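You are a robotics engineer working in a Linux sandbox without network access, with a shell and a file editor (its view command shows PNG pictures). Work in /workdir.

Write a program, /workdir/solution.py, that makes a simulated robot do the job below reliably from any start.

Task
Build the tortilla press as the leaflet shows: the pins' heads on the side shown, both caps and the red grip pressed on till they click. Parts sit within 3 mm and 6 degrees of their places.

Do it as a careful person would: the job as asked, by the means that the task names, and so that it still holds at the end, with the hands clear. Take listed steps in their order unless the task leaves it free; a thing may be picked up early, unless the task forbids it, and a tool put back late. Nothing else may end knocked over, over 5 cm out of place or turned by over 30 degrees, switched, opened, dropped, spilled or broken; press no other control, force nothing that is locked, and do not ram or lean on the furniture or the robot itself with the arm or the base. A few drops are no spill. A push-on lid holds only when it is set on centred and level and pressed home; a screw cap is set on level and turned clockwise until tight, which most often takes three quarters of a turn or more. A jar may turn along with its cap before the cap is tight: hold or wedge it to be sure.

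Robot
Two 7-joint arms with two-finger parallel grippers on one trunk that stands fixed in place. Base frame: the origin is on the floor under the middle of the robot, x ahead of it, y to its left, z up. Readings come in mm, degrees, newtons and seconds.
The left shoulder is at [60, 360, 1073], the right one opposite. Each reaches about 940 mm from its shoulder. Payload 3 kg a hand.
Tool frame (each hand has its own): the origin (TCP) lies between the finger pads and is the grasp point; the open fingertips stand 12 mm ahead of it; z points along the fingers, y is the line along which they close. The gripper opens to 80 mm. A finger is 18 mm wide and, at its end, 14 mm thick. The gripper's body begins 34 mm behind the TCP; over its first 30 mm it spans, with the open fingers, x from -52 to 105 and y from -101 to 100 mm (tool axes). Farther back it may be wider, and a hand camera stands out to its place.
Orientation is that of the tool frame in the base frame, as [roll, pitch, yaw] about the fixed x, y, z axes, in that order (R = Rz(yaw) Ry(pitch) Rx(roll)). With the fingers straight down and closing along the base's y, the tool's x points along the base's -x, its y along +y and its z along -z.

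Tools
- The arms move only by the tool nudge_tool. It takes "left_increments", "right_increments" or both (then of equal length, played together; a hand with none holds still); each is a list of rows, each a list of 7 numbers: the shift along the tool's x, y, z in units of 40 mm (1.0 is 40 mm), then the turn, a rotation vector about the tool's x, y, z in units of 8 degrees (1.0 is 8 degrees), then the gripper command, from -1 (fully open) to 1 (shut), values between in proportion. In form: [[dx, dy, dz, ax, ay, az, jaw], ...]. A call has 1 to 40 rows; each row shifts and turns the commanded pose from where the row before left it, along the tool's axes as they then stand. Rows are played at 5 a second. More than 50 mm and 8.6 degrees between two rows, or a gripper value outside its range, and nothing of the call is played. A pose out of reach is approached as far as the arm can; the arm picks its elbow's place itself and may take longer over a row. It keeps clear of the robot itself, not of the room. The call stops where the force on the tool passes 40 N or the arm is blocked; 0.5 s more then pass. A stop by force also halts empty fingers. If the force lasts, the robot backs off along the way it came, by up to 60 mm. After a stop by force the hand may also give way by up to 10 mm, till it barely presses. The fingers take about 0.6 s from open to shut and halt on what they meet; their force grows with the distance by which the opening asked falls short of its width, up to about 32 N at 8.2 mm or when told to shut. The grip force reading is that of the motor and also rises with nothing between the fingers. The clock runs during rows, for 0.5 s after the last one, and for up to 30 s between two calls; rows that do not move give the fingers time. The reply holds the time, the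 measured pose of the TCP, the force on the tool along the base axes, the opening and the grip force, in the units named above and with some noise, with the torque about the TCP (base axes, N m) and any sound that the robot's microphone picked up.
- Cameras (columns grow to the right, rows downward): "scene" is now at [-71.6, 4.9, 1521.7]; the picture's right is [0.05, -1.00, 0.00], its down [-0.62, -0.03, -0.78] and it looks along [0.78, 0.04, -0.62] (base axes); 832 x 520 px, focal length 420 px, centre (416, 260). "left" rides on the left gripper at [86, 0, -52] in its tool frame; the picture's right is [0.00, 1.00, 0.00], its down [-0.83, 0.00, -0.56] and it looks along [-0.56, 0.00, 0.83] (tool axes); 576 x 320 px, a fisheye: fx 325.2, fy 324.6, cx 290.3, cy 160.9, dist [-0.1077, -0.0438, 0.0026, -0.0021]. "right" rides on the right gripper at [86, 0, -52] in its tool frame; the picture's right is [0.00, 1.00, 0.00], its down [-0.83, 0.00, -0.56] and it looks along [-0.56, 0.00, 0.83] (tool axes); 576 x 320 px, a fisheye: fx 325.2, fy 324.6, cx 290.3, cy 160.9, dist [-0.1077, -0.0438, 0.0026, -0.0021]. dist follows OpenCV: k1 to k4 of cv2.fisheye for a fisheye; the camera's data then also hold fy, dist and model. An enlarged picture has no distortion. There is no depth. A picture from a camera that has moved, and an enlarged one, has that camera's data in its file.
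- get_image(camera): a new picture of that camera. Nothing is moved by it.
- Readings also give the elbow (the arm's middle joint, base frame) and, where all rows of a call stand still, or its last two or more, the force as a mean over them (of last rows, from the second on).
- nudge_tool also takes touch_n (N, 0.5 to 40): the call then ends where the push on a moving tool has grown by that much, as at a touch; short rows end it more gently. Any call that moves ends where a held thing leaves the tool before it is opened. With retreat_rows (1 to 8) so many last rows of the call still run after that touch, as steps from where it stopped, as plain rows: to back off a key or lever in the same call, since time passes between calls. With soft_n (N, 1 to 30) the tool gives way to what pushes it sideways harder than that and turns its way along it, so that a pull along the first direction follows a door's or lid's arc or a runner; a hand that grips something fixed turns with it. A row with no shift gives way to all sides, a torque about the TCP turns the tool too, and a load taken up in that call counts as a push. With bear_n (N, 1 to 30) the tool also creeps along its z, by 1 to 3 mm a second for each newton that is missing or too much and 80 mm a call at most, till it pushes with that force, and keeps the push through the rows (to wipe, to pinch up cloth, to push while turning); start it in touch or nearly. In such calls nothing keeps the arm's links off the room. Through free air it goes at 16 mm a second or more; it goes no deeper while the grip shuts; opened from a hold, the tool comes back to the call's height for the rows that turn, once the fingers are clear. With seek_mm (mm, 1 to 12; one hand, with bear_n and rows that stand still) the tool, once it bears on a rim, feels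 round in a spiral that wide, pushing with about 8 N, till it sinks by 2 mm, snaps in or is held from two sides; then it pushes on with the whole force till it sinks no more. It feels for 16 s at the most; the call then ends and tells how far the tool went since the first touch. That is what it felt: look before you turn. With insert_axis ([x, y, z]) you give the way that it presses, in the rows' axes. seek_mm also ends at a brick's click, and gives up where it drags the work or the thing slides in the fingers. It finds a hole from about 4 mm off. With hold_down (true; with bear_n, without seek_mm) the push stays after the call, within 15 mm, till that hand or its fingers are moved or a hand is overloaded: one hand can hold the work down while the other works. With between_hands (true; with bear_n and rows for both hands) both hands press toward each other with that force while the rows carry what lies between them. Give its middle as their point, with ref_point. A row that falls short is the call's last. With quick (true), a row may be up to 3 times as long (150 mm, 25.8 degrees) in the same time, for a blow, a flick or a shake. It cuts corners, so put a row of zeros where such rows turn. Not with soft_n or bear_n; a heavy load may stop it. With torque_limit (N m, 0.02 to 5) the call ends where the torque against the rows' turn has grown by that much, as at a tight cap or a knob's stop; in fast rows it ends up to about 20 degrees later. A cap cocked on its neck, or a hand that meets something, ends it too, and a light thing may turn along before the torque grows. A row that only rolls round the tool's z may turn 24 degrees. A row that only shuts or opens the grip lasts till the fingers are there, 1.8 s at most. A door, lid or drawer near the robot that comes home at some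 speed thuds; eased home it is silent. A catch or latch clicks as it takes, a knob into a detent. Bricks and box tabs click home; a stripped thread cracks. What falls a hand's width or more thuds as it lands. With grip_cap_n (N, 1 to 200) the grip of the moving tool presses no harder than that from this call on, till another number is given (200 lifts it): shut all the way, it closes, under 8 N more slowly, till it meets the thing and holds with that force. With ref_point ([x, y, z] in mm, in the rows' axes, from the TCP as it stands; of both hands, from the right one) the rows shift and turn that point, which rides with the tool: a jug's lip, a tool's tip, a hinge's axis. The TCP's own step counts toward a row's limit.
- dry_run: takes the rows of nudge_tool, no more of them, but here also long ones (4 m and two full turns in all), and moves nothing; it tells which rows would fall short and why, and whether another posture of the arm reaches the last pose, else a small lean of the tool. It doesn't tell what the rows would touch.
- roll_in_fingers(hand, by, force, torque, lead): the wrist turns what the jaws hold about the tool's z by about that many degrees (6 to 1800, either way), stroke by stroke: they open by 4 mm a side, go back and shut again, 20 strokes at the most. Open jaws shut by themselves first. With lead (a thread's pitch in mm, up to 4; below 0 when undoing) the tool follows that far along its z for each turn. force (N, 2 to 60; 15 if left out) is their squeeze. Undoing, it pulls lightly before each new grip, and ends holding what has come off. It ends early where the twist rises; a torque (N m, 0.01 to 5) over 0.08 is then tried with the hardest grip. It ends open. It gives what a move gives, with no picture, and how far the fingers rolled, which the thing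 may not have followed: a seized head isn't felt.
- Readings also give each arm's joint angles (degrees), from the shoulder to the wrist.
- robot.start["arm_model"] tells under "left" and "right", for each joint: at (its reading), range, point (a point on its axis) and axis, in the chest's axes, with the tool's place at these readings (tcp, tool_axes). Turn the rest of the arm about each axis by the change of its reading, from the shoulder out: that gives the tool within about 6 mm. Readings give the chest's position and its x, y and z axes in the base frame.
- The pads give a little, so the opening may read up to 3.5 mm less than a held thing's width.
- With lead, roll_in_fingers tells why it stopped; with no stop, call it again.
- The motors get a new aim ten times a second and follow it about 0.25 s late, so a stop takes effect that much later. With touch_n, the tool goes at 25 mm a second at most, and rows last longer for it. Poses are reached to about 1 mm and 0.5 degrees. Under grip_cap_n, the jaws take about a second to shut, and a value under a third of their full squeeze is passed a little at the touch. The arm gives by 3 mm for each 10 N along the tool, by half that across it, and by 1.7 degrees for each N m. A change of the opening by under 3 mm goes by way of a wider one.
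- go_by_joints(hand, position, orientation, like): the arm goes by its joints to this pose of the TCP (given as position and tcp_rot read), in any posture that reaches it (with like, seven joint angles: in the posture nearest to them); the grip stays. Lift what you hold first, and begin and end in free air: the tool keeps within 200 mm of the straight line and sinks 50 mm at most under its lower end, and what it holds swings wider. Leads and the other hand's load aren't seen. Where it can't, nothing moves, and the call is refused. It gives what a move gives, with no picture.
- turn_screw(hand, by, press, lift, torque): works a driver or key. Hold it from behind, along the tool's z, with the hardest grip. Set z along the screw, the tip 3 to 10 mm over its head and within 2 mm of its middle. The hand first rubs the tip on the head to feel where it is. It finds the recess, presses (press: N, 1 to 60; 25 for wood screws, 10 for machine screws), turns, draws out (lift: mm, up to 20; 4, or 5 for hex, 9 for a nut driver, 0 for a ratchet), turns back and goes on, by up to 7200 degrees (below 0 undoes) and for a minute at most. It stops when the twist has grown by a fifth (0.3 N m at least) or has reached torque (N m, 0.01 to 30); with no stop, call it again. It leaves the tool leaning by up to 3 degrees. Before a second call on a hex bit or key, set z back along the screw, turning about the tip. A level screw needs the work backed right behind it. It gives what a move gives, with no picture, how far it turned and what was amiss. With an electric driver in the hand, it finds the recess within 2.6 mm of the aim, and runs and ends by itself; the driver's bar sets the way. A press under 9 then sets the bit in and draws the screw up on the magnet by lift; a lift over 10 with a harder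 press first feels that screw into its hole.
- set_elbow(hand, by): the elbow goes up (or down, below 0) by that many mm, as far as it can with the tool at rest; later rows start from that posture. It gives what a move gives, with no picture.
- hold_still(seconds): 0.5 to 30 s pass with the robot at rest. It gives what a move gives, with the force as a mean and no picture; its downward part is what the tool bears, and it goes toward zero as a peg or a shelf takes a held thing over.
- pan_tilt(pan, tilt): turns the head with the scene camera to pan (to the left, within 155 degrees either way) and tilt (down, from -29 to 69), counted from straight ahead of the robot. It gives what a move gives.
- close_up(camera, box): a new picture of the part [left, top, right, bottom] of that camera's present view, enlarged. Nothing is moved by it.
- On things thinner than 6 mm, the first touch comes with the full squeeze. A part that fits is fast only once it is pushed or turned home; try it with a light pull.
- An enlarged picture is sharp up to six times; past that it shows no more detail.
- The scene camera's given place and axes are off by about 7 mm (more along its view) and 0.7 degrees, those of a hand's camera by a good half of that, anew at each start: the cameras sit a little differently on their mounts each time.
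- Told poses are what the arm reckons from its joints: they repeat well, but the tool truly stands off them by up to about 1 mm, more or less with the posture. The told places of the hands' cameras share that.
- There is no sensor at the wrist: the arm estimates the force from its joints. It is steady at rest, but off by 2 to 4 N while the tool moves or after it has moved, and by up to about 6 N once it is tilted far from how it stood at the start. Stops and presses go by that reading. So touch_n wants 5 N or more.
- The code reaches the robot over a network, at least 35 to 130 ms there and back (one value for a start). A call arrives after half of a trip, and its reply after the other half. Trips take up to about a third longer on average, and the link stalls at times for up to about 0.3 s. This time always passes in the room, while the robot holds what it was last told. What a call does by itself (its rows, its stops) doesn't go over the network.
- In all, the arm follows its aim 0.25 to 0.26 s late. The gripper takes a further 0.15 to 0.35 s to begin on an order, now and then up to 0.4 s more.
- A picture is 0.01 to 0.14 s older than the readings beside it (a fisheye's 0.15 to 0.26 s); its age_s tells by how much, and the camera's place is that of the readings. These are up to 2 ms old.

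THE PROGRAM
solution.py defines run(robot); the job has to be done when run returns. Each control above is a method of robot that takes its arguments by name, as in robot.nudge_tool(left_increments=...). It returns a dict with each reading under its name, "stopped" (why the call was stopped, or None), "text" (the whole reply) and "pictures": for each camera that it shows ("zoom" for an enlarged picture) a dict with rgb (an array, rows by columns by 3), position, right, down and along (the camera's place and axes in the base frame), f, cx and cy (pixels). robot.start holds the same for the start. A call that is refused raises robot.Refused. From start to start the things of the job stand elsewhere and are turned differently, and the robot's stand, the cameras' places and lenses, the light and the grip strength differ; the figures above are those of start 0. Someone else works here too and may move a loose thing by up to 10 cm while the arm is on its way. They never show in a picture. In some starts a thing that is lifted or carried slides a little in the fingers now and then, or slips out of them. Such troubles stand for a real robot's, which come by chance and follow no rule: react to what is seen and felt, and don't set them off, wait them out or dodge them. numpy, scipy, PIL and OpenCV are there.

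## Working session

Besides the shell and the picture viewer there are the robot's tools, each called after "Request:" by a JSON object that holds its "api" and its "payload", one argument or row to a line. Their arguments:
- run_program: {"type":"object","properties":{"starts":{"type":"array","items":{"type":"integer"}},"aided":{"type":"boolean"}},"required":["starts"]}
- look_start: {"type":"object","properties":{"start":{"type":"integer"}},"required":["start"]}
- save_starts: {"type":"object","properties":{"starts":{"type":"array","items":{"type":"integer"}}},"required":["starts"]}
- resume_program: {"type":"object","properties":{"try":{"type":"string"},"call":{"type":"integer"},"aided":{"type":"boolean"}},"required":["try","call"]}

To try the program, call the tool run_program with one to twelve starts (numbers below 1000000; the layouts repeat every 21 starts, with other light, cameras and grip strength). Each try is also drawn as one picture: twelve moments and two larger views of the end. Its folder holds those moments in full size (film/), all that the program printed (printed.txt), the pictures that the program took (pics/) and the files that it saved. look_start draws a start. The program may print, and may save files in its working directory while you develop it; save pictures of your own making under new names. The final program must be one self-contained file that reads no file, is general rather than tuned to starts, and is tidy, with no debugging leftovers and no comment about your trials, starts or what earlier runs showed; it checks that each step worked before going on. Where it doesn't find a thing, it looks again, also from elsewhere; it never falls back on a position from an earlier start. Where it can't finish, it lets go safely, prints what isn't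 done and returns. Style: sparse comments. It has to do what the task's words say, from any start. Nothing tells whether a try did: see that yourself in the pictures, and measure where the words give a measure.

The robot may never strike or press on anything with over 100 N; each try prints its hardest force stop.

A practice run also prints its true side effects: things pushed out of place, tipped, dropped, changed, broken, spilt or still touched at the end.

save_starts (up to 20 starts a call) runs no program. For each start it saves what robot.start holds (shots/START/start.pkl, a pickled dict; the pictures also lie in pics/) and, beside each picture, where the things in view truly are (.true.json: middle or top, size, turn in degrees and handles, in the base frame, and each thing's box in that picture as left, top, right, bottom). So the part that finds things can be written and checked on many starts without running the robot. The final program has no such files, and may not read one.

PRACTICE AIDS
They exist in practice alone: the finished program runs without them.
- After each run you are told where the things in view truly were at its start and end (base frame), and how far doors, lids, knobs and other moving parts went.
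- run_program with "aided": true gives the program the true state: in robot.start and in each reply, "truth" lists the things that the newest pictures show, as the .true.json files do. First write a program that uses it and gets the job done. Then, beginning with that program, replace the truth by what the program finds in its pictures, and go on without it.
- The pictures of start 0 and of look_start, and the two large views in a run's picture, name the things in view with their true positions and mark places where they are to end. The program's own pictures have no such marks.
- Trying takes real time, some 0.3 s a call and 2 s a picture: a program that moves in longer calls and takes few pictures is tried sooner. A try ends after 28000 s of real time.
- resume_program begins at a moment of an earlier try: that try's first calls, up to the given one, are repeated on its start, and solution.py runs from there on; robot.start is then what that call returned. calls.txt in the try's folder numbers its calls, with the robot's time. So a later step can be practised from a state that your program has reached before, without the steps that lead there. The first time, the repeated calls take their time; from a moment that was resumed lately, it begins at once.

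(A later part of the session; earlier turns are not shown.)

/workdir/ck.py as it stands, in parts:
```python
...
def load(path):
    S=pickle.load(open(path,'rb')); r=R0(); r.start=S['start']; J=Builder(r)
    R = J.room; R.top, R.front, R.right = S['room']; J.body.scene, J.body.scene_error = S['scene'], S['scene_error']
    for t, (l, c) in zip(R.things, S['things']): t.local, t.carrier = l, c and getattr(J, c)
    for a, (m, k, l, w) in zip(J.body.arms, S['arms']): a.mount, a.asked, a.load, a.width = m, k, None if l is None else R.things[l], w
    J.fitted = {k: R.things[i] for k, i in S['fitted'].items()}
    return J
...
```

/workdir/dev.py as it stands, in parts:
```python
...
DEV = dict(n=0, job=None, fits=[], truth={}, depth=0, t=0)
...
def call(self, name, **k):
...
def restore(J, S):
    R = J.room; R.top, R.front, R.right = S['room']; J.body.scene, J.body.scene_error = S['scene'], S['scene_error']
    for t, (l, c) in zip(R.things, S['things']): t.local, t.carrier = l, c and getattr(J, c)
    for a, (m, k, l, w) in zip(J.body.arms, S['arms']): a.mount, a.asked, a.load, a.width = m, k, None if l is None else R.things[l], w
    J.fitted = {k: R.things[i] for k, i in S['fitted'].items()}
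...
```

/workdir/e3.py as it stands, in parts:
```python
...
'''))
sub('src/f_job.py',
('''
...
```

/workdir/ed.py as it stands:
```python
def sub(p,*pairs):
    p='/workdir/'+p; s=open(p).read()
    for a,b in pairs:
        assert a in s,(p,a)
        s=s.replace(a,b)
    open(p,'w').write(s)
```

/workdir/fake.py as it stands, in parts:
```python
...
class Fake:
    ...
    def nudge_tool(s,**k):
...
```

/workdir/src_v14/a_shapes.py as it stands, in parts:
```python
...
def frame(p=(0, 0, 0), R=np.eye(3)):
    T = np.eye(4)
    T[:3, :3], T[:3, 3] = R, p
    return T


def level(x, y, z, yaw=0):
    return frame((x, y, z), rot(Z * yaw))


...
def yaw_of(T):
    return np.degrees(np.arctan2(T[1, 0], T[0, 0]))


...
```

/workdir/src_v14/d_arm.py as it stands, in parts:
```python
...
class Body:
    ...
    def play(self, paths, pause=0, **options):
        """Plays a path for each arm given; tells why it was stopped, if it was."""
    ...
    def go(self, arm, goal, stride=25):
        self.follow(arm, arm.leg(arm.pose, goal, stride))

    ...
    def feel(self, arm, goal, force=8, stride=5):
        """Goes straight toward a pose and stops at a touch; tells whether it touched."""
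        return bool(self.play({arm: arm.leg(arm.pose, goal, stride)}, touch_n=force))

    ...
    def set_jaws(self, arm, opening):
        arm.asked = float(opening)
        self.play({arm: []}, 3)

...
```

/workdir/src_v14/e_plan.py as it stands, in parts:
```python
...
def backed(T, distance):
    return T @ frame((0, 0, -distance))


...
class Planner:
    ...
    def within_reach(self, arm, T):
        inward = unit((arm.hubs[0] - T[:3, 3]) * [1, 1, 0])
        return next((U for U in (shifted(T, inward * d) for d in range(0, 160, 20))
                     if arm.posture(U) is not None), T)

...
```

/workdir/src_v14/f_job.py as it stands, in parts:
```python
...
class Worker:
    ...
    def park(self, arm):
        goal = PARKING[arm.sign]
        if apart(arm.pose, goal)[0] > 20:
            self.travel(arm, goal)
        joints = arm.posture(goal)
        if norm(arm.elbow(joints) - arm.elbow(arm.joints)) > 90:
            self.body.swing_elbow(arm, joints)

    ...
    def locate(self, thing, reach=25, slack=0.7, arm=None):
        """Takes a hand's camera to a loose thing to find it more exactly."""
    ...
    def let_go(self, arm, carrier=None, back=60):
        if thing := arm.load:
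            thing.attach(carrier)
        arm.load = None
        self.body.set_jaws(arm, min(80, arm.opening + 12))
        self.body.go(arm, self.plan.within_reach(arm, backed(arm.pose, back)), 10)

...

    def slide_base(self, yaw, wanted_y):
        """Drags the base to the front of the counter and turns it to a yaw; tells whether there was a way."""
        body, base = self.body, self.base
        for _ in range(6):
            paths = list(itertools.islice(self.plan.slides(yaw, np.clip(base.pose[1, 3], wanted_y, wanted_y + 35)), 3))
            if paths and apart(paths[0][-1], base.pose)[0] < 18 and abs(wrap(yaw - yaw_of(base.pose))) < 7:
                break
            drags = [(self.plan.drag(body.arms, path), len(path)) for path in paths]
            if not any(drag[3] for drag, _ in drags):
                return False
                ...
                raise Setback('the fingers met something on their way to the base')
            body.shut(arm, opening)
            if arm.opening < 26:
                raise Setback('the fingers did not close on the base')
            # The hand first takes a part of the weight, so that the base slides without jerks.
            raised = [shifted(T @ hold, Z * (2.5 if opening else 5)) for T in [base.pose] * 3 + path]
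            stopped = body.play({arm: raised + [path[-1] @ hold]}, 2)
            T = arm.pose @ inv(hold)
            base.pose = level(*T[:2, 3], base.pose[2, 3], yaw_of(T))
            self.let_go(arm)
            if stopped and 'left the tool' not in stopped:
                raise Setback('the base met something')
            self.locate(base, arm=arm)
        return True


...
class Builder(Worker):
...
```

View /workdir/pics/a.png

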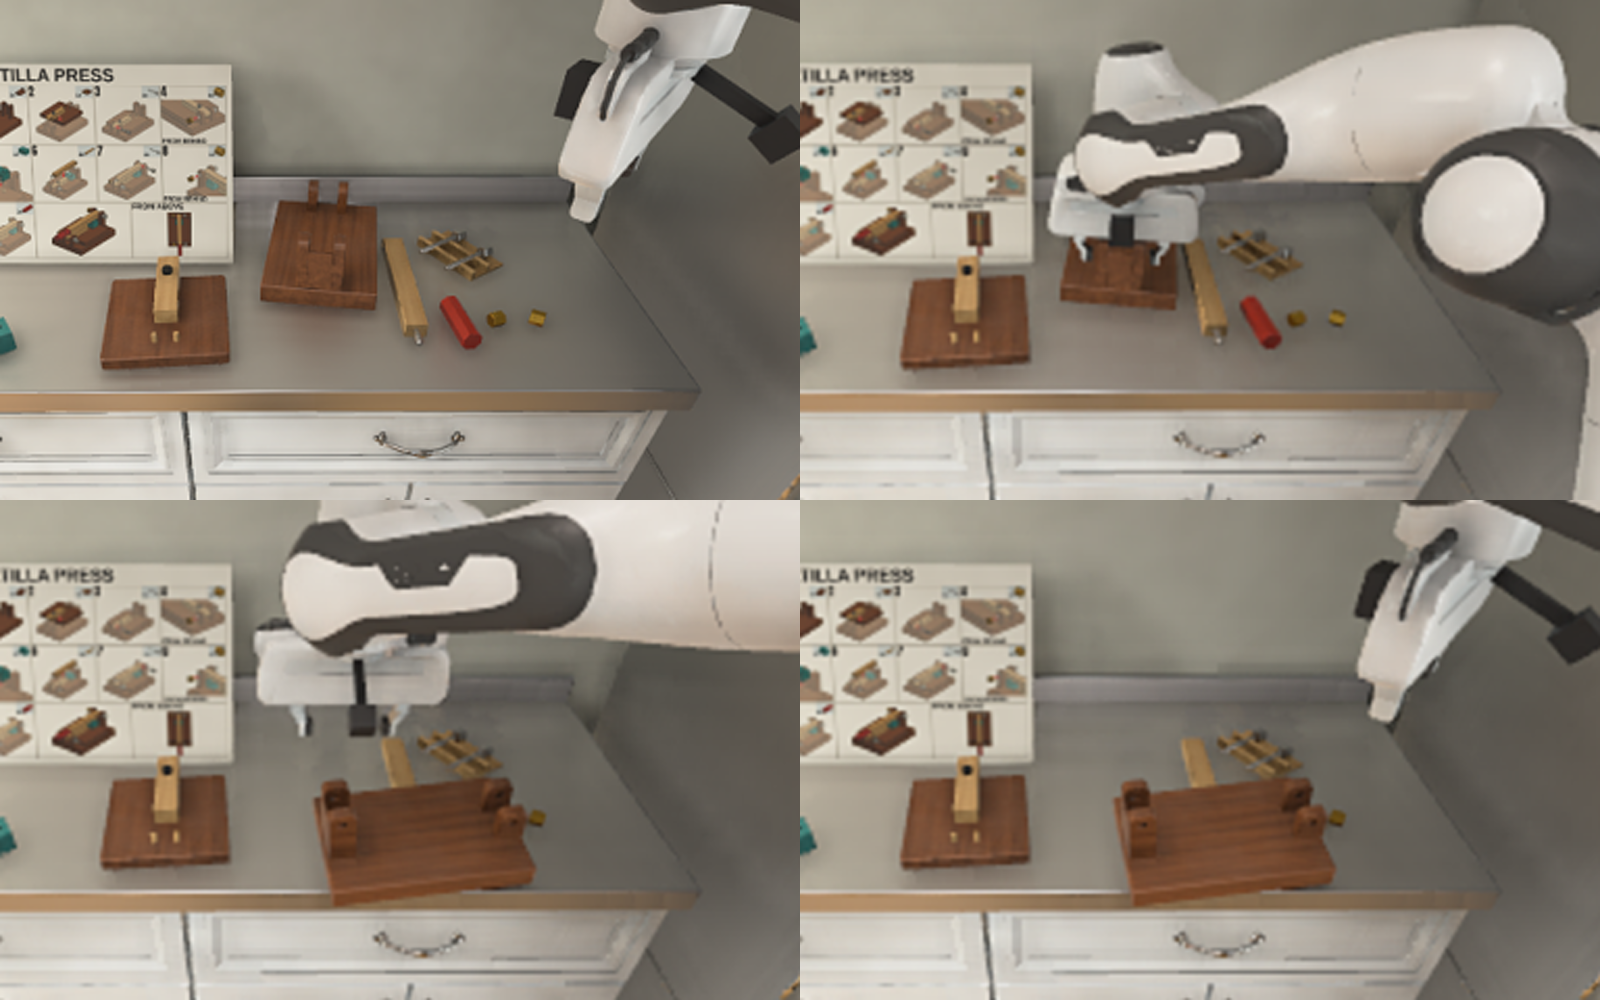

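```bash
cd /workdir; sed -n 28,41p runs/062_start195/calls.txt | tr '\n' ';'; echo; for r in 061_start174 061_start176 061_start172; do n=$(grep -m1 slide_base runs/$r/printed.txt | sed -E 's/^\[([0-9]+).*/\1/'); echo $r $n; ./lg.sh $r $n $((n+16)) 150 | grep -v match; sed -n "$((n+1)),$((n+16))p" runs/$r/calls.txt | awk '{printf "%s:%s:%s ", $1,$2,substr($4,1,5)}'; echo; done; grep -n "def rows" -A22 src/d_arm.py; grep -n "def leg" -A26 src/d_arm.py; grep -n "def read" -A12 src/d_arm.py
```

```text
28 45.4 s nudge_tool;29 45.5 s close_up;30 45.7 s close_up;31 47.6 s nudge_tool;32 50.6 s nudge_tool;33 52.4 s nudge_tool;34 53.5 s nudge_tool;35 62.3 s nudge_tool;36 63.3 s nudge_tool;37 64.8 s nudge_tool;38 67.2 s nudge_tool;39 73.7 s nudge_tool;40 73.7 s close_up;41 76.7 s nudge_tool;
061_start174 44
[44 87s] fit refit base [44] 0.89 moved [ 0. 0. -0.5] [-0. 0.1 0.1]
[44 87s] measure plate plate
[44 87s] fit refit plate [44] 0.84 moved [-0.3 -0.2 -0.9] [0.2 0.1 0. ]
[44 87s] error plate True [ 1.3 -0.3 0. ] 0.06234923988797729 | base 
[44 87s] STEP low pin cpu 15
[44 87s] slide_base 0 0
[46 99s] inspect right base 10
[48 99s] -> [749.5 -75.2 915. ] 171.9 
[50 105s] nudge 12 t8 r [646. -60. 997.7] F[ 0.7 -0.6 1.1] w80.1 
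[53 114s] let_go right
[55 119s] locate base 25 0.7 right
[56 125s] inspect right base 25 0.7
[59 125s] -> [649.3 -28.7 915.8] 170.8 
45:94.4:nudge 46:99.3:nudge 47:99.4:close 48:99.8:close 49:101.7:nudge 50:104.7:nudge 51:106.5:nudge 52:108.1:nudge 53:114.5:nudge 54:116.3:nudge 55:118.7:nudge 56:124.9:nudge 57:125.0:close 58:125.3:close 59:125.4:close 60:130.0:nudge 
061_start176 40
[40 78s] fit refit base [40] 0.92 moved [-0.2 0.5 -0.3] [ 0. 0.1 -0. ]
[40 78s] measure plate plate
[40 78s] fit refit plate [40] 0.92 moved [-0.7 -0.1 -0. ] [ 0. 0.1 -0.1]
[40 78s] error plate True [-1. -1.1 0. ] 0.09762260141589278 | base 
[40 78s] STEP low pin cpu 15
[40 78s] slide_base 0 81.88363719660337
[41 83s] inspect left base 10
[43 83s] -> [766.5 22.7 916.2] 170.8 
[45 88s] nudge 12 t8 l [662.5 40.1 998.1] F[-1. 0.3 2.7] w80.1 
[48 97s] let_go left
[50 101s] locate base 25 0.7 left
[51 108s] inspect left base 25 0.7
[54 108s] -> [700.2 72.4 915.7] 168.9 
[55 113s] inspect left base 10
41:83.0:nudge 42:83.1:close 43:83.5:close 44:85.4:nudge 45:88.4:nudge 46:90.2:nudge 47:91.4:nudge 48:96.8:nudge 49:98.8:nudge 50:101.4:nudge 51:108.3:nudge 52:108.4:close 53:108.8:close 54:108.9:close 55:112.8:nudge 56:113.0:close 
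061_start172 55
[55 108s] fit refit base [55] 0.91 moved [-0.8 -0.3 -0.2] [-0. -0. 0.1]
[55 108s] measure plate plate
[55 108s] fit refit plate [55] 0.95 moved [-0.6 0.1 -0.3] [-0.3 -0. 0.5]
[55 108s] error plate True [-1.2 0.2 0. ] 0.31865242912535635 | base 
[55 108s] STEP low pin cpu 23
[55 108s] slide_base 0 114.56523428381406
[56 111s] inspect left base 10
[58 111s] -> [828.6 71. 915.4] -3.0 
[60 116s] nudge 12 t8 l [719.7 76.6 980.3] F[0.5 0.5 0.2] w80.0 
[63 127s] nudge 35 l [586.2 113.3 983.8] F[ 7.8 -4.5 3.4] w66.0 
[63 127s] let_go left
[65 132s] locate base 25 0.7 left
[66 135s] inspect left base 25 0.7
[69 135s] -> [698.5 109.9 915. ] -1.4 
[69 135s] pick right pin
[71 143s] DRIFT right [ 7.2 51. -4.3 50.4 15.3 80.9 -100.5] planned [ 4.9 51.1 0. 50.1 12.1 80.6 -99.7] gap 13
[71 143s] inspect right pin 14
56:111.2:nudge 57:111.3:close 58:111.5:close 59:113.5:nudge 60:116.4:nudge 61:118.4:nudge 62:119.5:nudge 63:127.1:nudge 64:129.3:nudge 65:131.9:nudge 66:134.7:nudge 67:134.8:close 68:135.1:close 69:135.2:close 70:139.2:nudge 71:143.3:nudge 
131:    def rows(self, poses):
132-        steps = [inv(a) @ b for a, b in zip([self.pose] + poses, poses)]
133-        return [[*map(float, s[:3, 3] / 40), *map(float, turn_of(s) / 8), 1 - self.asked / 40] for s in steps]
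134-
135-    def pixels(self, points):
136-        """Where points lie in the fisheye picture."""
137-        lens, q = self.lens, apply(inv(self.pose @ self.mount), points)
138-        angle = np.minimum(np.arctan2(norm(q[:, :2], axis=1), q[:, 2]), 1.1)
139-        radius = angle * (1 + sum(k * angle ** (2 * i + 2) for i, k in enumerate(lens['dist'])))
140-        return unit(q[:, :2]) * radius[:, None] * [lens['f'], lens['fy']] + [lens['cx'], lens['cy']]
141-
142-    def sees(self, point):
143-        return np.all(abs(self.pixels([point]) - self.size / 2) < self.size / 2)
144-
145-    def box(self, points, widest):
146-        """The part of the picture that holds these points."""
147-        pixels = self.pixels(points)
148-        lo, hi = np.clip(pixels.min(0) - 6, 0, self.size), np.clip(pixels.max(0) + 6, 0, self.size)
149-        half = np.minimum(np.clip((hi - lo).max(), 90, widest), self.size) / 2
150-        middle = np.clip((lo + hi) / 2, half, self.size - half)
151-        return [int(v) for v in np.r_[middle - half, middle + half]]
152-
153-
117:    def leg(self, start, end, stride, like=None):
118-        """Poses along a straight line; a long roll goes the way round that the wrist allows in the end posture."""
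119-        tip = swing(start[:3, 2], end[:3, 2])
120-        roll = turn_of(start[:3, :3].T @ rot(-tip) @ end[:3, :3])[2]
121-        like = self.posture(end) if like is None and abs(roll) > 20 else like
122-        if like is not None:
123-            a = self.posture(start) if apart(start, self.pose)[1] > 5 else None
124-            wanted = self.roll_sense * (like - (self.joints if a is None else a))[6]
125-            roll = wanted + wrap(roll - wanted)
126-        shift = end[:3, 3] - start[:3, 3]
127-        n = int(max(1, np.ceil(max(norm(shift) / stride, np.hypot(norm(tip), roll) / 7))))
128-        shares = np.cumsum([0.4] + [1] * n + [0.4]) / (n + 0.8) if n > 2 else np.arange(1, n + 1) / n
129-        return [frame(start[:3, 3] + s * shift, rot(s * tip) @ start[:3, :3] @ rot(Z * s * roll)) for s in shares]
130-
131-    def rows(self, poses):
132-        steps = [inv(a) @ b for a, b in zip([self.pose] + poses, poses)]
133-        return [[*map(float, s[:3, 3] / 40), *map(float, turn_of(s) / 8), 1 - self.asked / 40] for s in steps]
134-
135-    def pixels(self, points):
136-        """Where points lie in the fisheye picture."""
137-        lens, q = self.lens, apply(inv(self.pose @ self.mount), points)
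138-        angle = np.minimum(np.arctan2(norm(q[:, :2], axis=1), q[:, 2]), 1.1)
139-        radius = angle * (1 + sum(k * angle ** (2 * i + 2) for i, k in enumerate(lens['dist'])))
140-        return unit(q[:, :2]) * radius[:, None] * [lens['f'], lens['fy']] + [lens['cx'], lens['cy']]
141-
142-    def sees(self, point):
143-        return np.all(abs(self.pixels([point]) - self.size / 2) < self.size / 2)
55:    def read(self, reply):
56-        def value(name):
57-            return np.array(reply[f'{self.side}_{name}'], float)
58-        self.pose = frame(value('position'), Rotation.from_euler('xyz', value('tcp_rot'), degrees=True).as_matrix())
59-        self.joints, self.force = value('joint angles'), value('contact_force')
60-        self.opening = float(value('gripper_width'))
61-
62-    def forward(self, joints):
63-        turns = rot(self.axes * (joints - self.zero)[:, None])
64-        R, p, axes, hubs = np.eye(3), np.zeros(3), np.zeros((7, 3)), np.zeros((7, 3))
65-        for i in range(7):
66-            axes[i], hubs[i] = R @ self.axes[i], R @ self.hubs[i] + p
67-            R = R @ turns[i]
```

```bash
cd /workdir; cat > solution.py <<'E'
def run(robot):
    s = robot.start
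    print({k: v for k, v in s.items() if k.startswith('right') or k in ('t', 'stopped')})
    print(s.get('text', '')[-400:])
    robot.get_image(camera='right')
    robot.close_up(camera='scene', box=[330, 100, 650, 300])
E
```

```text
(no output)
```

Request:
{"api": "resume_program", "payload": {
  "try": "062_start195",
  "call": 36
}}

```text
start 195: the program ran to its end; ended at 63 s after 2 calls; force stops 0; side effects: press base is still touched; picture: runs/064_start195/film.png
truly, at the start (base frame, mm): press base middle [750.0, -76.0, 970.0], turned 172.0 degrees; top plate middle [652.0, 139.0, 940.0], turned -176.0 degrees; pressure block middle [588.0, 372.0, 930.0], turned -147.0 degrees; press lever middle [709.0, -210.0, 926.0], turned 180.0 degrees; pivot pin middle [778.0, -322.0, 930.0], turned 123.0 degrees; pivot pin middle [825.0, -292.0, 930.0], turned 123.0 degrees; lever grip middle [626.0, -275.0, 929.0], turned -171.0 degrees; pin cap middle [637.0, -330.0, 924.0], turned 17.0 degrees; pin cap middle [639.0, -389.0, 924.0], turned -29.0 degrees; tortilla press leaflet middle [879.0, 260.0, 1048.0], turned -90.0 degrees
truly, at the end (base frame, mm): press base middle [640.0, -93.0, 971.0], turned -180.0 degrees; top plate middle [652.0, 139.0, 940.0], turned -176.0 degrees; pressure block middle [588.0, 372.0, 930.0], turned -147.0 degrees; press lever middle [709.0, -210.0, 926.0], turned 180.0 degrees; pivot pin middle [778.0, -322.0, 930.0], turned 123.0 degrees; pivot pin middle [825.0, -292.0, 930.0], turned 123.0 degrees; lever grip middle [626.0, -275.0, 929.0], turned -171.0 degrees; pin cap middle [637.0, -330.0, 924.0], turned 17.0 degrees; pin cap middle [639.0, -389.0, 924.0], turned -29.0 degrees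; wrap drawer middle [685.0, -224.0, 756.0], slid to 0.0 (shut 0.0, open 357.0); pin rest middle [809.0, -318.0, 923.0], turned -57.0 degrees
truly, parts that move: wrap drawer slides from 0 (shut) to 357 (open) mm: 0 at the start, 0 to 0 on the way, 0 at the end
{'stopped': None, 't': 63.3, 'right_position': [534.2, -93.0, 999.5], 'right_tcp_rot': [-179.1, 0.1, 0.0], 'right_contact_force': [0.4, -0.6, -6.4], 'right_mean force': [0.11, -0.78, -6.39], 'right_moment': [0.52, 0.48, -0.13], 'right_gripper_width': 65.9, 'right_grip_force': 25.7, 'right_joint angles': [-10.6, 5.2, 40.2, 124.9, -3.2, 50.8, -148.4], 'right_elbow': [159.0, -324.0, 1382.0], "right joints allow a turn about the tool's z of": [260.0, -60.0]}
 -0.78, -6.39]
right_moment: [0.52, 0.48, -0.13]
right_gripper_width: 65.9
right_grip_force: 25.7
right_joint angles: [-10.6, 5.2, 40.2, 124.9, -3.2, 50.8, -148.4]
right_elbow: [159.0, -324.0, 1382.0]
right joints allow a turn about the tool's z of: [260.0, -60.0]
chest position: [-0.1, -0.0, 1073.1]
chest axes: [[1.0, 0.0, 0.0], [0.0, 1.0, 0.0001], [0.0, -0.0001, 1.0]]
head pan, tilt: [0.0, 39.9]
```

Request:
{"api": "resume_program", "payload": {
  "try": "062_start195",
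  "call": 38
}}

```text
start 195: the program ran to its end; ended at 67 s after 2 calls; force stops 0; side effects: press base is still touched; picture: runs/065_start195/film.png
truly, at the start (base frame, mm): press base middle [750.0, -76.0, 970.0], turned 172.0 degrees; top plate middle [652.0, 139.0, 940.0], turned -176.0 degrees; pressure block middle [588.0, 372.0, 930.0], turned -147.0 degrees; press lever middle [709.0, -210.0, 926.0], turned 180.0 degrees; pivot pin middle [778.0, -322.0, 930.0], turned 123.0 degrees; pivot pin middle [825.0, -292.0, 930.0], turned 123.0 degrees; lever grip middle [626.0, -275.0, 929.0], turned -171.0 degrees; pin cap middle [637.0, -330.0, 924.0], turned 17.0 degrees; pin cap middle [639.0, -389.0, 924.0], turned -29.0 degrees; tortilla press leaflet middle [879.0, 260.0, 1048.0], turned -90.0 degrees
truly, at the end (base frame, mm): press base middle [639.0, -88.0, 1021.0], turned 180.0 degrees; top plate middle [652.0, 139.0, 940.0], turned -176.0 degrees; pressure block middle [588.0, 372.0, 930.0], turned -147.0 degrees; press lever middle [709.0, -210.0, 926.0], turned 180.0 degrees; pivot pin middle [778.0, -322.0, 930.0], turned 123.0 degrees; pivot pin middle [825.0, -292.0, 930.0], turned 123.0 degrees; lever grip middle [626.0, -275.0, 929.0], turned -171.0 degrees; pin cap middle [637.0, -330.0, 924.0], turned 17.0 degrees; pin cap middle [639.0, -389.0, 924.0], turned -29.0 degrees; wrap drawer middle [685.0, -224.0, 756.0], slid to 0.0 (shut 0.0, open 357.0); pin rest middle [809.0, -318.0, 923.0], turned -57.0 degrees
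truly, parts that move: wrap drawer slides from 0 (shut) to 357 (open) mm: 0 at the start, 0 to 0 on the way, 0 at the end
{'stopped': None, 't': 67.2, 'right_position': [534.5, -93.8, 1054.2], 'right_tcp_rot': [-179.7, 2.4, 0.0], 'right_contact_force': [2.0, 1.9, -14.8], 'right_moment': [-0.04, 1.8, -0.29], 'right_gripper_width': 77.7, 'right_grip_force': 0.1, 'right_joint angles': [-10.7, 1.8, 39.9, 119.0, 0.3, 61.6, -151.0], 'right_elbow': [142.2, -322.0, 1387.0], "right joints allow a turn about the tool's z of": [260.0, -50.0]}
.9, -14.8]
right_moment: [-0.04, 1.8, -0.29]
right_gripper_width: 77.7
right_grip_force: 0.1
right_joint angles: [-10.7, 1.8, 39.9, 119.0, 0.3, 61.6, -151.0]
right_elbow: [142.2, -322.0, 1387.0]
right joints allow a turn about the tool's z of: [260.0, -50.0]
chest position: [0.1, -0.0, 1073.1]
chest axes: [[1.0, 0.0, -0.0002], [0.0, 1.0, 0.0001], [0.0002, -0.0001, 1.0]]
head pan, tilt: [0.0, 39.9]
```

```bash
cd /workdir; ls runs/065_start195/pics runs/064_start195/pics; python3 - <<'E'
import cv2,glob,numpy as np
rows=[]
for r in ('064','065'):
    a=sorted(glob.glob(f'runs/{r}_start195/pics/*_right.png'))[-1]; b=sorted(glob.glob(f'runs/{r}_start195/pics/*_zoom.png'))[-1]
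    rows.append(np.hstack([cv2.resize(cv2.imread(a),(864,480)),cv2.resize(cv2.imread(b),(768,480))]))
cv2.imwrite('pics/a.png',np.vstack(rows))
E
```

```text
runs/064_start195/pics:
046_right.json
046_right.png
047_zoom.json
047_zoom.png

runs/065_start195/pics:
049_right.json
049_right.png
050_zoom.json
050_zoom.png
```

View /workdir/pics/a.png

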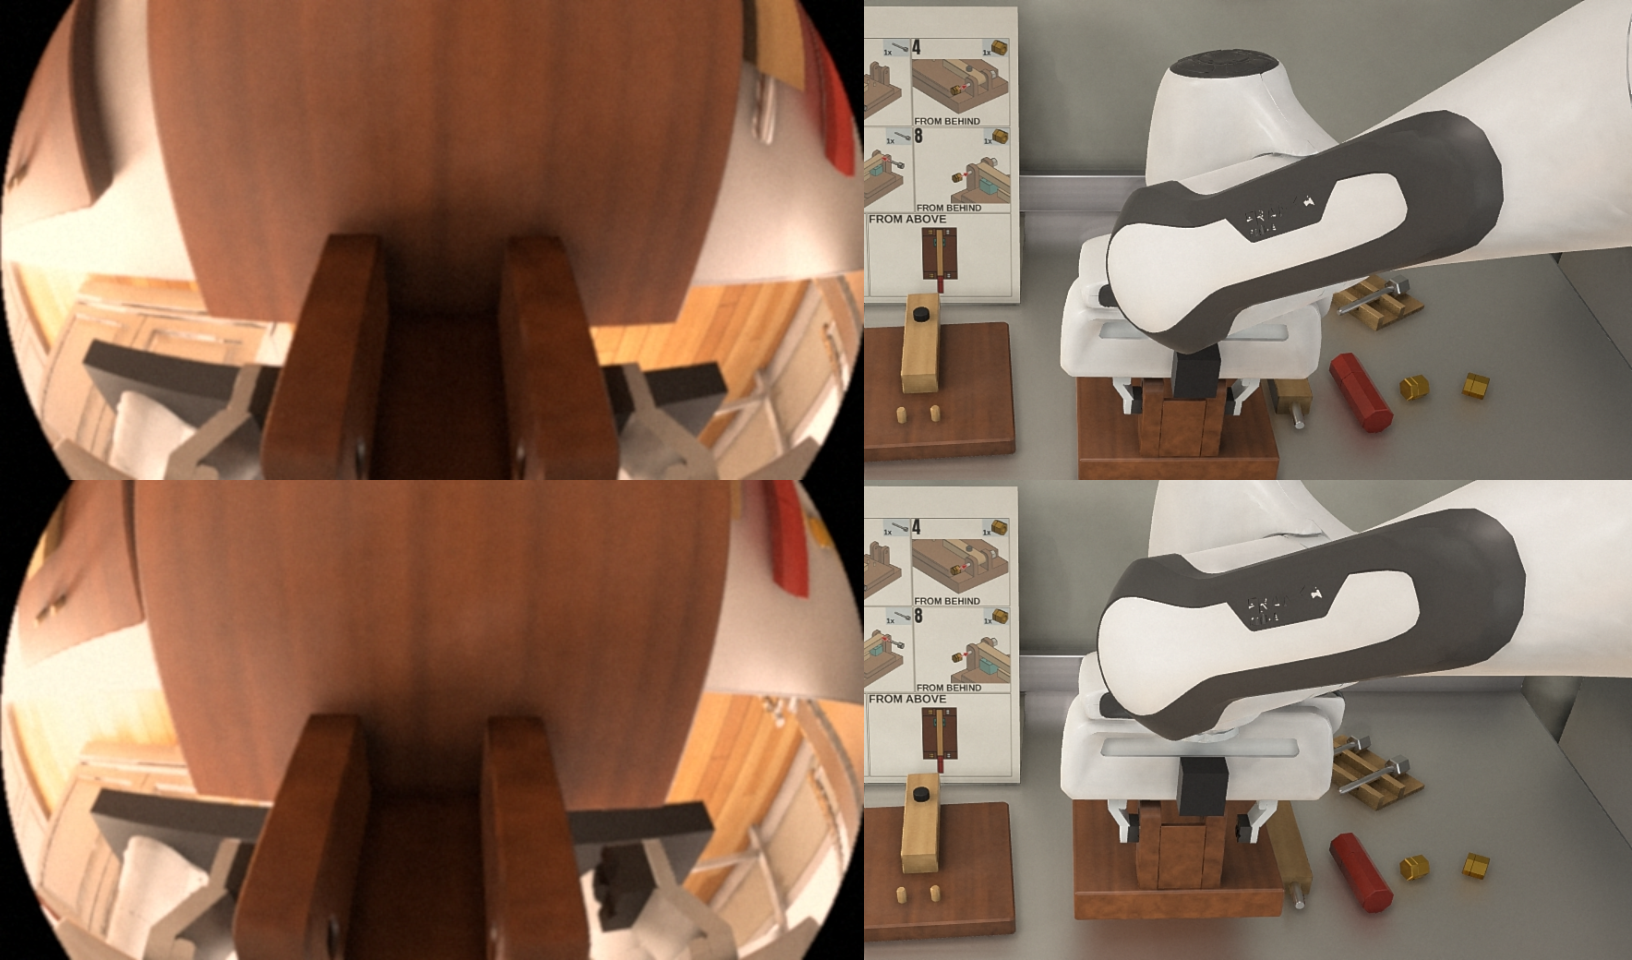

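```bash
cd /workdir; cat > ex.py <<'E'
import numpy as np
def run(robot):
    S={'jaw':-0.95}
    def show(tag,r): print(tag,r['t'],r['right_position'],r['right_tcp_rot'],'F',r['right_contact_force'],'M',r['right_moment'],'w',r['right_gripper_width'],(r['stopped'] or '')[:50]); return r
    def mv(tag,d=(0,0,0),a=(0,0,0),n=1,jaw=None,**k):
        if jaw is not None: S['jaw']=jaw
        row=[*(np.array(d)/40/n),*(np.array(a)/8/n),S['jaw']]
        return show(tag,robot.nudge_tool(right_increments=[[float(v) for v in row]]*n,**k))
    def stuck():
        z=mv('  still')['right_position'][2]
        r=mv('  lift',(0,0,-14),n=4,touch_n=6)
        if not r['stopped']:
            mv('  lift more',(0,0,-40),n=4); print('FREE'); return False
        mv('  lower',(0,0,r['right_position'][2]-z),n=2); return True
    show('start',robot.start)
    if not stuck(): return
    for name in ORDER:
        if name=='open': mv(name,n=3,jaw=-1)
        if name=='reshut': mv(name,n=3,jaw=1); mv(name,n=3,jaw=-1)
        if name=='down': mv(name,(0,0,5),n=4,touch_n=25); mv(name,(0,0,-3),n=2)
        if name=='twist': mv(name,a=(0,0,5)); mv(name,a=(0,0,-10),n=2); mv(name,a=(0,0,5))
        if name=='pitch': mv(name,a=(0,6,0),n=2); mv(name,a=(0,-12,0),n=4); mv(name,a=(0,6,0),n=2)
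        if name=='roll': mv(name,a=(5,0,0),n=2); mv(name,a=(-10,0,0),n=4); mv(name,a=(5,0,0),n=2)
        if name=='side': mv(name,(0,-5,0)); mv(name,(0,10,0)); mv(name,(0,-5,0))
        if name=='along': mv(name,(6,0,0)); mv(name,(-12,0,0)); mv(name,(6,0,0))
        if not stuck(): return
E
(cat ex.py; echo "ORDER='open side along twist reshut down roll pitch'.split()") > solution.py
```

```text
(no output)
```

Request:
{"api": "resume_program", "payload": {
  "try": "062_start195",
  "call": 37
}}

```text
start 195: the program ran to its end; ended at 79 s after 13 calls; force stops 0; side effects: none; picture: runs/066_start195/film.png
truly, at the start (base frame, mm): press base middle [750.0, -76.0, 970.0], turned 172.0 degrees; top plate middle [652.0, 139.0, 940.0], turned -176.0 degrees; pressure block middle [588.0, 372.0, 930.0], turned -147.0 degrees; press lever middle [709.0, -210.0, 926.0], turned 180.0 degrees; pivot pin middle [778.0, -322.0, 930.0], turned 123.0 degrees; pivot pin middle [825.0, -292.0, 930.0], turned 123.0 degrees; lever grip middle [626.0, -275.0, 929.0], turned -171.0 degrees; pin cap middle [637.0, -330.0, 924.0], turned 17.0 degrees; pin cap middle [639.0, -389.0, 924.0], turned -29.0 degrees; tortilla press leaflet middle [879.0, 260.0, 1048.0], turned -90.0 degrees
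truly, at the end (base frame, mm): press base middle [640.0, -89.0, 970.0], turned 180.0 degrees; top plate middle [652.0, 139.0, 940.0], turned -176.0 degrees; pressure block middle [588.0, 372.0, 930.0], turned -147.0 degrees; press lever middle [709.0, -210.0, 926.0], turned 180.0 degrees; pivot pin middle [778.0, -322.0, 930.0], turned 123.0 degrees; pivot pin middle [825.0, -292.0, 930.0], turned 123.0 degrees; lever grip middle [626.0, -275.0, 929.0], turned -171.0 degrees; pin cap middle [637.0, -330.0, 924.0], turned 17.0 degrees; pin cap middle [639.0, -389.0, 924.0], turned -29.0 degrees; wrap drawer middle [685.0, -224.0, 756.0], slid to 0.0 (shut 0.0, open 357.0); pin rest middle [809.0, -318.0, 923.0], turned -57.0 degrees
truly, parts that move: wrap drawer slides from 0 (shut) to 357 (open) mm: 0 at the start, 0 to 0 on the way, 0 at the end
start 64.8 [534.3, -93.8, 998.3] [-178.6, 0.0, -0.5] F [-1.7, -4.3, -1.5] M [0.81, 0.33, -0.3] w 77.1 
  still 65.6 [534.3, -93.8, 998.3] [-178.7, 0.0, -0.4] F [-1.7, -4.2, -1.6] M [0.8, 0.3, -0.31] w 77.1 
  lift 66.8 [533.8, -93.2, 998.1] [-178.6, 0.0, -0.6] F [-2.7, -1.2, -0.8] M [0.35, 0.5, -0.4] w 77.4 stopped in row 2 (right hand): the force on the to
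  lower 67.8 [534.1, -93.3, 998.2] [-178.8, 0.0, -0.5] F [-4.6, -2.1, -2.5] M [0.45, 0.28, -0.4] w 77.4 
open 70.2 [534.3, -93.5, 997.4] [-177.7, 0.0, -0.5] F [1.2, 0.8, -0.6] M [0.06, 0.22, -0.2] w 77.7 
  still 71.0 [534.3, -93.5, 997.4] [-177.7, 0.0, -0.5] F [1.2, 0.7, -0.2] M [0.11, 0.22, -0.22] w 77.7 
  lift 72.0 [535.2, -93.3, 998.6] [-179.0, 0.0, -0.4] F [2.8, 0.5, -0.4] M [0.03, 0.51, -0.14] w 77.9 stopped in row 2 (right hand): the force on the to
  lower 73.0 [534.4, -92.6, 997.0] [-179.9, 0.0, -0.1] F [2.0, -0.6, 0.8] M [0.28, 0.25, -0.11] w 77.9 
side 73.8 [534.5, -87.5, 997.0] [-179.9, 0.0, 0.0] F [2.5, -1.1, -0.6] M [0.13, 0.46, -0.05] w 77.9 
side 74.6 [534.0, -95.7, 997.1] [-179.8, 0.0, 0.0] F [1.7, 6.3, -1.5] M [0.1, 0.45, -0.11] w 79.0 
side 75.4 [534.1, -93.1, 996.9] [-179.9, 0.0, -0.1] F [1.3, 0.0, -0.4] M [0.21, 0.3, -0.05] w 77.9 
  still 76.1 [534.2, -93.1, 997.0] [-179.9, 0.0, -0.1] F [1.0, -0.2, -0.8] M [0.19, 0.25, -0.04] w 77.9 
  lift 77.5 [534.1, -93.3, 1010.6] [-179.9, 0.0, -0.1] F [0.1, -0.6, -1.0] M [0.17, 0.08, -0.24] w 77.9 
  lift more 78.9 [534.2, -92.7, 1051.1] [-179.9, 0.0, -0.1] F [1.5, -0.9, -0.4] M [0.07, 0.32, -0.26] w 77.9 
FREE
```

```bash
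cd /workdir; cat runs/066_start195/printed.txt
```

```text
start 64.8 [534.3, -93.8, 998.3] [-178.6, 0.0, -0.5] F [-1.7, -4.3, -1.5] M [0.81, 0.33, -0.3] w 77.1 
  still 65.6 [534.3, -93.8, 998.3] [-178.7, 0.0, -0.4] F [-1.7, -4.2, -1.6] M [0.8, 0.3, -0.31] w 77.1 
  lift 66.8 [533.8, -93.2, 998.1] [-178.6, 0.0, -0.6] F [-2.7, -1.2, -0.8] M [0.35, 0.5, -0.4] w 77.4 stopped in row 2 (right hand): the force on the to
  lower 67.8 [534.1, -93.3, 998.2] [-178.8, 0.0, -0.5] F [-4.6, -2.1, -2.5] M [0.45, 0.28, -0.4] w 77.4 
open 70.2 [534.3, -93.5, 997.4] [-177.7, 0.0, -0.5] F [1.2, 0.8, -0.6] M [0.06, 0.22, -0.2] w 77.7 
  still 71.0 [534.3, -93.5, 997.4] [-177.7, 0.0, -0.5] F [1.2, 0.7, -0.2] M [0.11, 0.22, -0.22] w 77.7 
  lift 72.0 [535.2, -93.3, 998.6] [-179.0, 0.0, -0.4] F [2.8, 0.5, -0.4] M [0.03, 0.51, -0.14] w 77.9 stopped in row 2 (right hand): the force on the to
  lower 73.0 [534.4, -92.6, 997.0] [-179.9, 0.0, -0.1] F [2.0, -0.6, 0.8] M [0.28, 0.25, -0.11] w 77.9 
side 73.8 [534.5, -87.5, 997.0] [-179.9, 0.0, 0.0] F [2.5, -1.1, -0.6] M [0.13, 0.46, -0.05] w 77.9 
side 74.6 [534.0, -95.7, 997.1] [-179.8, 0.0, 0.0] F [1.7, 6.3, -1.5] M [0.1, 0.45, -0.11] w 79.0 
side 75.4 [534.1, -93.1, 996.9] [-179.9, 0.0, -0.1] F [1.3, 0.0, -0.4] M [0.21, 0.3, -0.05] w 77.9 
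  still 76.1 [534.2, -93.1, 997.0] [-179.9, 0.0, -0.1] F [1.0, -0.2, -0.8] M [0.19, 0.25, -0.04] w 77.9 
  lift 77.5 [534.1, -93.3, 1010.6] [-179.9, 0.0, -0.1] F [0.1, -0.6, -1.0] M [0.17, 0.08, -0.24] w 77.9 
  lift more 78.9 [534.2, -92.7, 1051.1] [-179.9, 0.0, -0.1] F [1.5, -0.9, -0.4] M [0.07, 0.32, -0.26] w 77.9 
FREE
```

```bash
cd /workdir; (cat ex.py; echo "ORDER='side side side'.split()") > solution.py
```

```text
(no output)
```

Request:
{"api": "resume_program", "payload": {
  "try": "062_start195",
  "call": 37
}}

```text
start 195: the program ran to its end; ended at 74 s after 9 calls; force stops 0; side effects: none; picture: runs/067_start195/film.png
truly, at the start (base frame, mm): press base middle [750.0, -76.0, 970.0], turned 172.0 degrees; top plate middle [652.0, 139.0, 940.0], turned -176.0 degrees; pressure block middle [588.0, 372.0, 930.0], turned -147.0 degrees; press lever middle [709.0, -210.0, 926.0], turned 180.0 degrees; pivot pin middle [778.0, -322.0, 930.0], turned 123.0 degrees; pivot pin middle [825.0, -292.0, 930.0], turned 123.0 degrees; lever grip middle [626.0, -275.0, 929.0], turned -171.0 degrees; pin cap middle [637.0, -330.0, 924.0], turned 17.0 degrees; pin cap middle [639.0, -389.0, 924.0], turned -29.0 degrees; tortilla press leaflet middle [879.0, 260.0, 1048.0], turned -90.0 degrees
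truly, at the end (base frame, mm): press base middle [641.0, -89.0, 970.0], turned -180.0 degrees; top plate middle [652.0, 139.0, 940.0], turned -176.0 degrees; pressure block middle [588.0, 372.0, 930.0], turned -147.0 degrees; press lever middle [709.0, -210.0, 926.0], turned 180.0 degrees; pivot pin middle [778.0, -322.0, 930.0], turned 123.0 degrees; pivot pin middle [825.0, -292.0, 930.0], turned 123.0 degrees; lever grip middle [626.0, -275.0, 929.0], turned -171.0 degrees; pin cap middle [637.0, -330.0, 924.0], turned 17.0 degrees; pin cap middle [639.0, -389.0, 924.0], turned -29.0 degrees; wrap drawer middle [685.0, -224.0, 756.0], slid to 0.0 (shut 0.0, open 357.0); pin rest middle [809.0, -318.0, 923.0], turned -57.0 degrees
truly, parts that move: wrap drawer slides from 0 (shut) to 357 (open) mm: 0 at the start, 0 to 0 on the way, 0 at the end
start 64.8 [534.3, -93.8, 998.3] [-178.6, 0.0, -0.5] F [-1.7, -4.3, -1.5] M [0.81, 0.33, -0.3] w 77.1 
  still 65.6 [534.3, -93.8, 998.3] [-178.7, 0.0, -0.4] F [-1.7, -4.2, -1.6] M [0.8, 0.3, -0.31] w 77.1 
  lift 66.8 [533.8, -93.2, 998.1] [-178.6, 0.0, -0.6] F [-2.7, -1.2, -0.8] M [0.35, 0.5, -0.4] w 77.4 stopped in row 2 (right hand): the force on the to
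  lower 67.8 [534.1, -93.3, 998.2] [-178.8, 0.0, -0.5] F [-4.6, -2.1, -2.5] M [0.45, 0.28, -0.4] w 77.4 
side 68.6 [534.7, -89.4, 998.6] [-179.0, 0.0, -0.9] F [0.2, -4.5, -3.4] M [0.75, 0.73, -0.53] w 77.0 
side 69.3 [535.0, -95.2, 998.9] [-179.3, -0.2, 0.2] F [0.9, 3.4, 0.2] M [0.2, 0.41, -0.15] w 78.8 
side 70.1 [534.8, -92.8, 999.1] [-179.6, -0.1, -0.1] F [2.6, -0.3, 0.4] M [0.15, 0.4, 0.09] w 77.9 
  still 70.9 [534.6, -92.9, 998.7] [-179.6, 0.0, -0.1] F [2.5, -0.9, 1.6] M [0.3, 0.44, -0.01] w 77.9 
  lift 72.2 [534.2, -92.5, 1013.0] [-179.6, 0.0, -0.2] F [2.4, 0.0, -1.8] M [0.12, 0.43, -0.28] w 77.9 
  lift more 73.6 [534.8, -92.9, 1053.0] [-179.6, -0.1, -0.1] F [2.8, 0.3, -2.5] M [0.02, 0.55, -0.14] w 77.9 
FREE
```

```bash
cd /workdir; (cat ex.py; echo "ORDER='along twist reshut down roll pitch'.split()") > solution.py
```

```text
(no output)
```

Request:
{"api": "resume_program", "payload": {
  "try": "062_start195",
  "call": 37
}}

```text
start 195: the program ran to its end; ended at 74 s after 9 calls; force stops 0; side effects: none; picture: runs/068_start195/film.png
truly, at the start (base frame, mm): press base middle [750.0, -76.0, 970.0], turned 172.0 degrees; top plate middle [652.0, 139.0, 940.0], turned -176.0 degrees; pressure block middle [588.0, 372.0, 930.0], turned -147.0 degrees; press lever middle [709.0, -210.0, 926.0], turned 180.0 degrees; pivot pin middle [778.0, -322.0, 930.0], turned 123.0 degrees; pivot pin middle [825.0, -292.0, 930.0], turned 123.0 degrees; lever grip middle [626.0, -275.0, 929.0], turned -171.0 degrees; pin cap middle [637.0, -330.0, 924.0], turned 17.0 degrees; pin cap middle [639.0, -389.0, 924.0], turned -29.0 degrees; tortilla press leaflet middle [879.0, 260.0, 1048.0], turned -90.0 degrees
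truly, at the end (base frame, mm): press base middle [638.0, -88.0, 970.0], turned 180.0 degrees; top plate middle [652.0, 139.0, 940.0], turned -176.0 degrees; pressure block middle [588.0, 372.0, 930.0], turned -147.0 degrees; press lever middle [709.0, -210.0, 926.0], turned 180.0 degrees; pivot pin middle [778.0, -322.0, 930.0], turned 123.0 degrees; pivot pin middle [825.0, -292.0, 930.0], turned 123.0 degrees; lever grip middle [626.0, -275.0, 929.0], turned -171.0 degrees; pin cap middle [637.0, -330.0, 924.0], turned 17.0 degrees; pin cap middle [639.0, -389.0, 924.0], turned -29.0 degrees; wrap drawer middle [685.0, -224.0, 756.0], slid to 0.0 (shut 0.0, open 357.0); pin rest middle [809.0, -318.0, 923.0], turned -57.0 degrees
truly, parts that move: wrap drawer slides from 0 (shut) to 357 (open) mm: 0 at the start, 0 to 0 on the way, 0 at the end
start 64.8 [534.3, -93.8, 998.3] [-178.6, 0.0, -0.5] F [-1.7, -4.3, -1.5] M [0.81, 0.33, -0.3] w 77.1 
  still 65.6 [534.3, -93.8, 998.3] [-178.7, 0.0, -0.4] F [-1.7, -4.2, -1.6] M [0.8, 0.3, -0.31] w 77.1 
  lift 66.8 [533.8, -93.2, 998.1] [-178.6, 0.0, -0.6] F [-2.7, -1.2, -0.8] M [0.35, 0.5, -0.4] w 77.4 stopped in row 2 (right hand): the force on the to
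  lower 67.8 [534.1, -93.3, 998.2] [-178.8, 0.0, -0.5] F [-4.6, -2.1, -2.5] M [0.45, 0.28, -0.4] w 77.4 
along 68.6 [540.2, -92.8, 998.4] [-178.8, 0.0, -0.1] F [-3.6, -0.6, -1.7] M [0.67, 0.17, -0.17] w 77.7 
along 69.3 [531.9, -93.6, 998.6] [-179.1, -0.3, -0.3] F [9.7, -0.2, -3.0] M [0.25, 0.63, -0.24] w 78.1 
along 70.1 [535.1, -92.9, 998.7] [-179.9, 0.2, 0.0] F [1.7, 0.4, 0.2] M [0.02, 0.35, 0.12] w 77.9 
  still 70.9 [534.8, -93.2, 998.4] [-179.9, 0.2, 0.0] F [1.7, -0.6, 1.5] M [0.24, 0.41, -0.03] w 77.9 
  lift 72.2 [534.4, -93.2, 1013.2] [-179.9, 0.2, 0.0] F [2.2, -0.3, -1.6] M [0.16, 0.39, -0.26] w 77.9 
  lift more 73.6 [535.0, -93.3, 1053.2] [-179.9, 0.2, 0.0] F [2.2, 0.4, -2.9] M [-0.02, 0.52, -0.15] w 77.9 
FREE
```

```bash
cd /workdir; tail -n 40 runs/06[78]_start195/printed.txt | cut -c1-130
```

```text
==> runs/067_start195/printed.txt <==
start 64.8 [534.3, -93.8, 998.3] [-178.6, 0.0, -0.5] F [-1.7, -4.3, -1.5] M [0.81, 0.33, -0.3] w 77.1 
  still 65.6 [534.3, -93.8, 998.3] [-178.7, 0.0, -0.4] F [-1.7, -4.2, -1.6] M [0.8, 0.3, -0.31] w 77.1 
  lift 66.8 [533.8, -93.2, 998.1] [-178.6, 0.0, -0.6] F [-2.7, -1.2, -0.8] M [0.35, 0.5, -0.4] w 77.4 stopped in row 2 (right hand
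  lower 67.8 [534.1, -93.3, 998.2] [-178.8, 0.0, -0.5] F [-4.6, -2.1, -2.5] M [0.45, 0.28, -0.4] w 77.4 
side 68.6 [534.7, -89.4, 998.6] [-179.0, 0.0, -0.9] F [0.2, -4.5, -3.4] M [0.75, 0.73, -0.53] w 77.0 
side 69.3 [535.0, -95.2, 998.9] [-179.3, -0.2, 0.2] F [0.9, 3.4, 0.2] M [0.2, 0.41, -0.15] w 78.8 
side 70.1 [534.8, -92.8, 999.1] [-179.6, -0.1, -0.1] F [2.6, -0.3, 0.4] M [0.15, 0.4, 0.09] w 77.9 
  still 70.9 [534.6, -92.9, 998.7] [-179.6, 0.0, -0.1] F [2.5, -0.9, 1.6] M [0.3, 0.44, -0.01] w 77.9 
  lift 72.2 [534.2, -92.5, 1013.0] [-179.6, 0.0, -0.2] F [2.4, 0.0, -1.8] M [0.12, 0.43, -0.28] w 77.9 
  lift more 73.6 [534.8, -92.9, 1053.0] [-179.6, -0.1, -0.1] F [2.8, 0.3, -2.5] M [0.02, 0.55, -0.14] w 77.9 
FREE

==> runs/068_start195/printed.txt <==
start 64.8 [534.3, -93.8, 998.3] [-178.6, 0.0, -0.5] F [-1.7, -4.3, -1.5] M [0.81, 0.33, -0.3] w 77.1 
  still 65.6 [534.3, -93.8, 998.3] [-178.7, 0.0, -0.4] F [-1.7, -4.2, -1.6] M [0.8, 0.3, -0.31] w 77.1 
  lift 66.8 [533.8, -93.2, 998.1] [-178.6, 0.0, -0.6] F [-2.7, -1.2, -0.8] M [0.35, 0.5, -0.4] w 77.4 stopped in row 2 (right hand
  lower 67.8 [534.1, -93.3, 998.2] [-178.8, 0.0, -0.5] F [-4.6, -2.1, -2.5] M [0.45, 0.28, -0.4] w 77.4 
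along 68.6 [540.2, -92.8, 998.4] [-178.8, 0.0, -0.1] F [-3.6, -0.6, -1.7] M [0.67, 0.17, -0.17] w 77.7 
along 69.3 [531.9, -93.6, 998.6] [-179.1, -0.3, -0.3] F [9.7, -0.2, -3.0] M [0.25, 0.63, -0.24] w 78.1 
along 70.1 [535.1, -92.9, 998.7] [-179.9, 0.2, 0.0] F [1.7, 0.4, 0.2] M [0.02, 0.35, 0.12] w 77.9 
  still 70.9 [534.8, -93.2, 998.4] [-179.9, 0.2, 0.0] F [1.7, -0.6, 1.5] M [0.24, 0.41, -0.03] w 77.9 
  lift 72.2 [534.4, -93.2, 1013.2] [-179.9, 0.2, 0.0] F [2.2, -0.3, -1.6] M [0.16, 0.39, -0.26] w 77.9 
  lift more 73.6 [535.0, -93.3, 1053.2] [-179.9, 0.2, 0.0] F [2.2, 0.4, -2.9] M [-0.02, 0.52, -0.15] w 77.9 
FREE
```

```bash
cd /workdir; cat > e9.py <<'E'
from ed import sub
sub('src/f_job.py',
('''    def slide_base(self, yaw, wanted_y):
''','''    def release_base(self, arm):
        """Opens and lifts the hand. A pad that has caught on a post is rubbed free, or the base would come along."""
        self.body.set_jaws(arm, min(80, arm.opening + 12))
        start = arm.pose
        for way in (X * 6, Y * 4) * 3:
            if not self.body.feel(arm, backed(start, 14), 6, 3.5):
                break
            self.body.play({arm: [start @ frame(way * k) for k in (0, 1, 1, -1, -1, 0)]}, 1)
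        self.body.go(arm, self.plan.within_reach(arm, backed(start, 60)), 10)

    def slide_base(self, yaw, wanted_y):
'''),
('''yaw_of(T))
            self.let_go(arm)
''','''yaw_of(T))
            self.release_base(arm)
'''))
E
python3 e9.py; ls runs/063_start195/*.pkl; cat > tst.py <<'E'
def run(robot):
    S = pickle.load(open('/workdir/runs/063_start195/ck_plate_15.pkl', 'rb')); robot.start = S['start']
    J = Builder(robot); restore(J, S); J.ready = True; DEV['start'] = robot.start; DEV['job'] = J; DEV['loud'] = 1
    J.right.asked = 0; J.body.call('hold_still', seconds=0.5); J.base.pose = level(640, -93, 915.5, 180)
    J.release_base(J.right); DEV['loud'] = 0; J.locate(J.base, arm=J.right); J.park(J.right)
E
python3 build.py dev.py tst.py
```

```text
runs/063_start195/ck_plate_15.pkl
runs/063_start195/ck_plate_29.pkl
runs/063_start195/fits.pkl
runs/063_start195/moves.pkl
```

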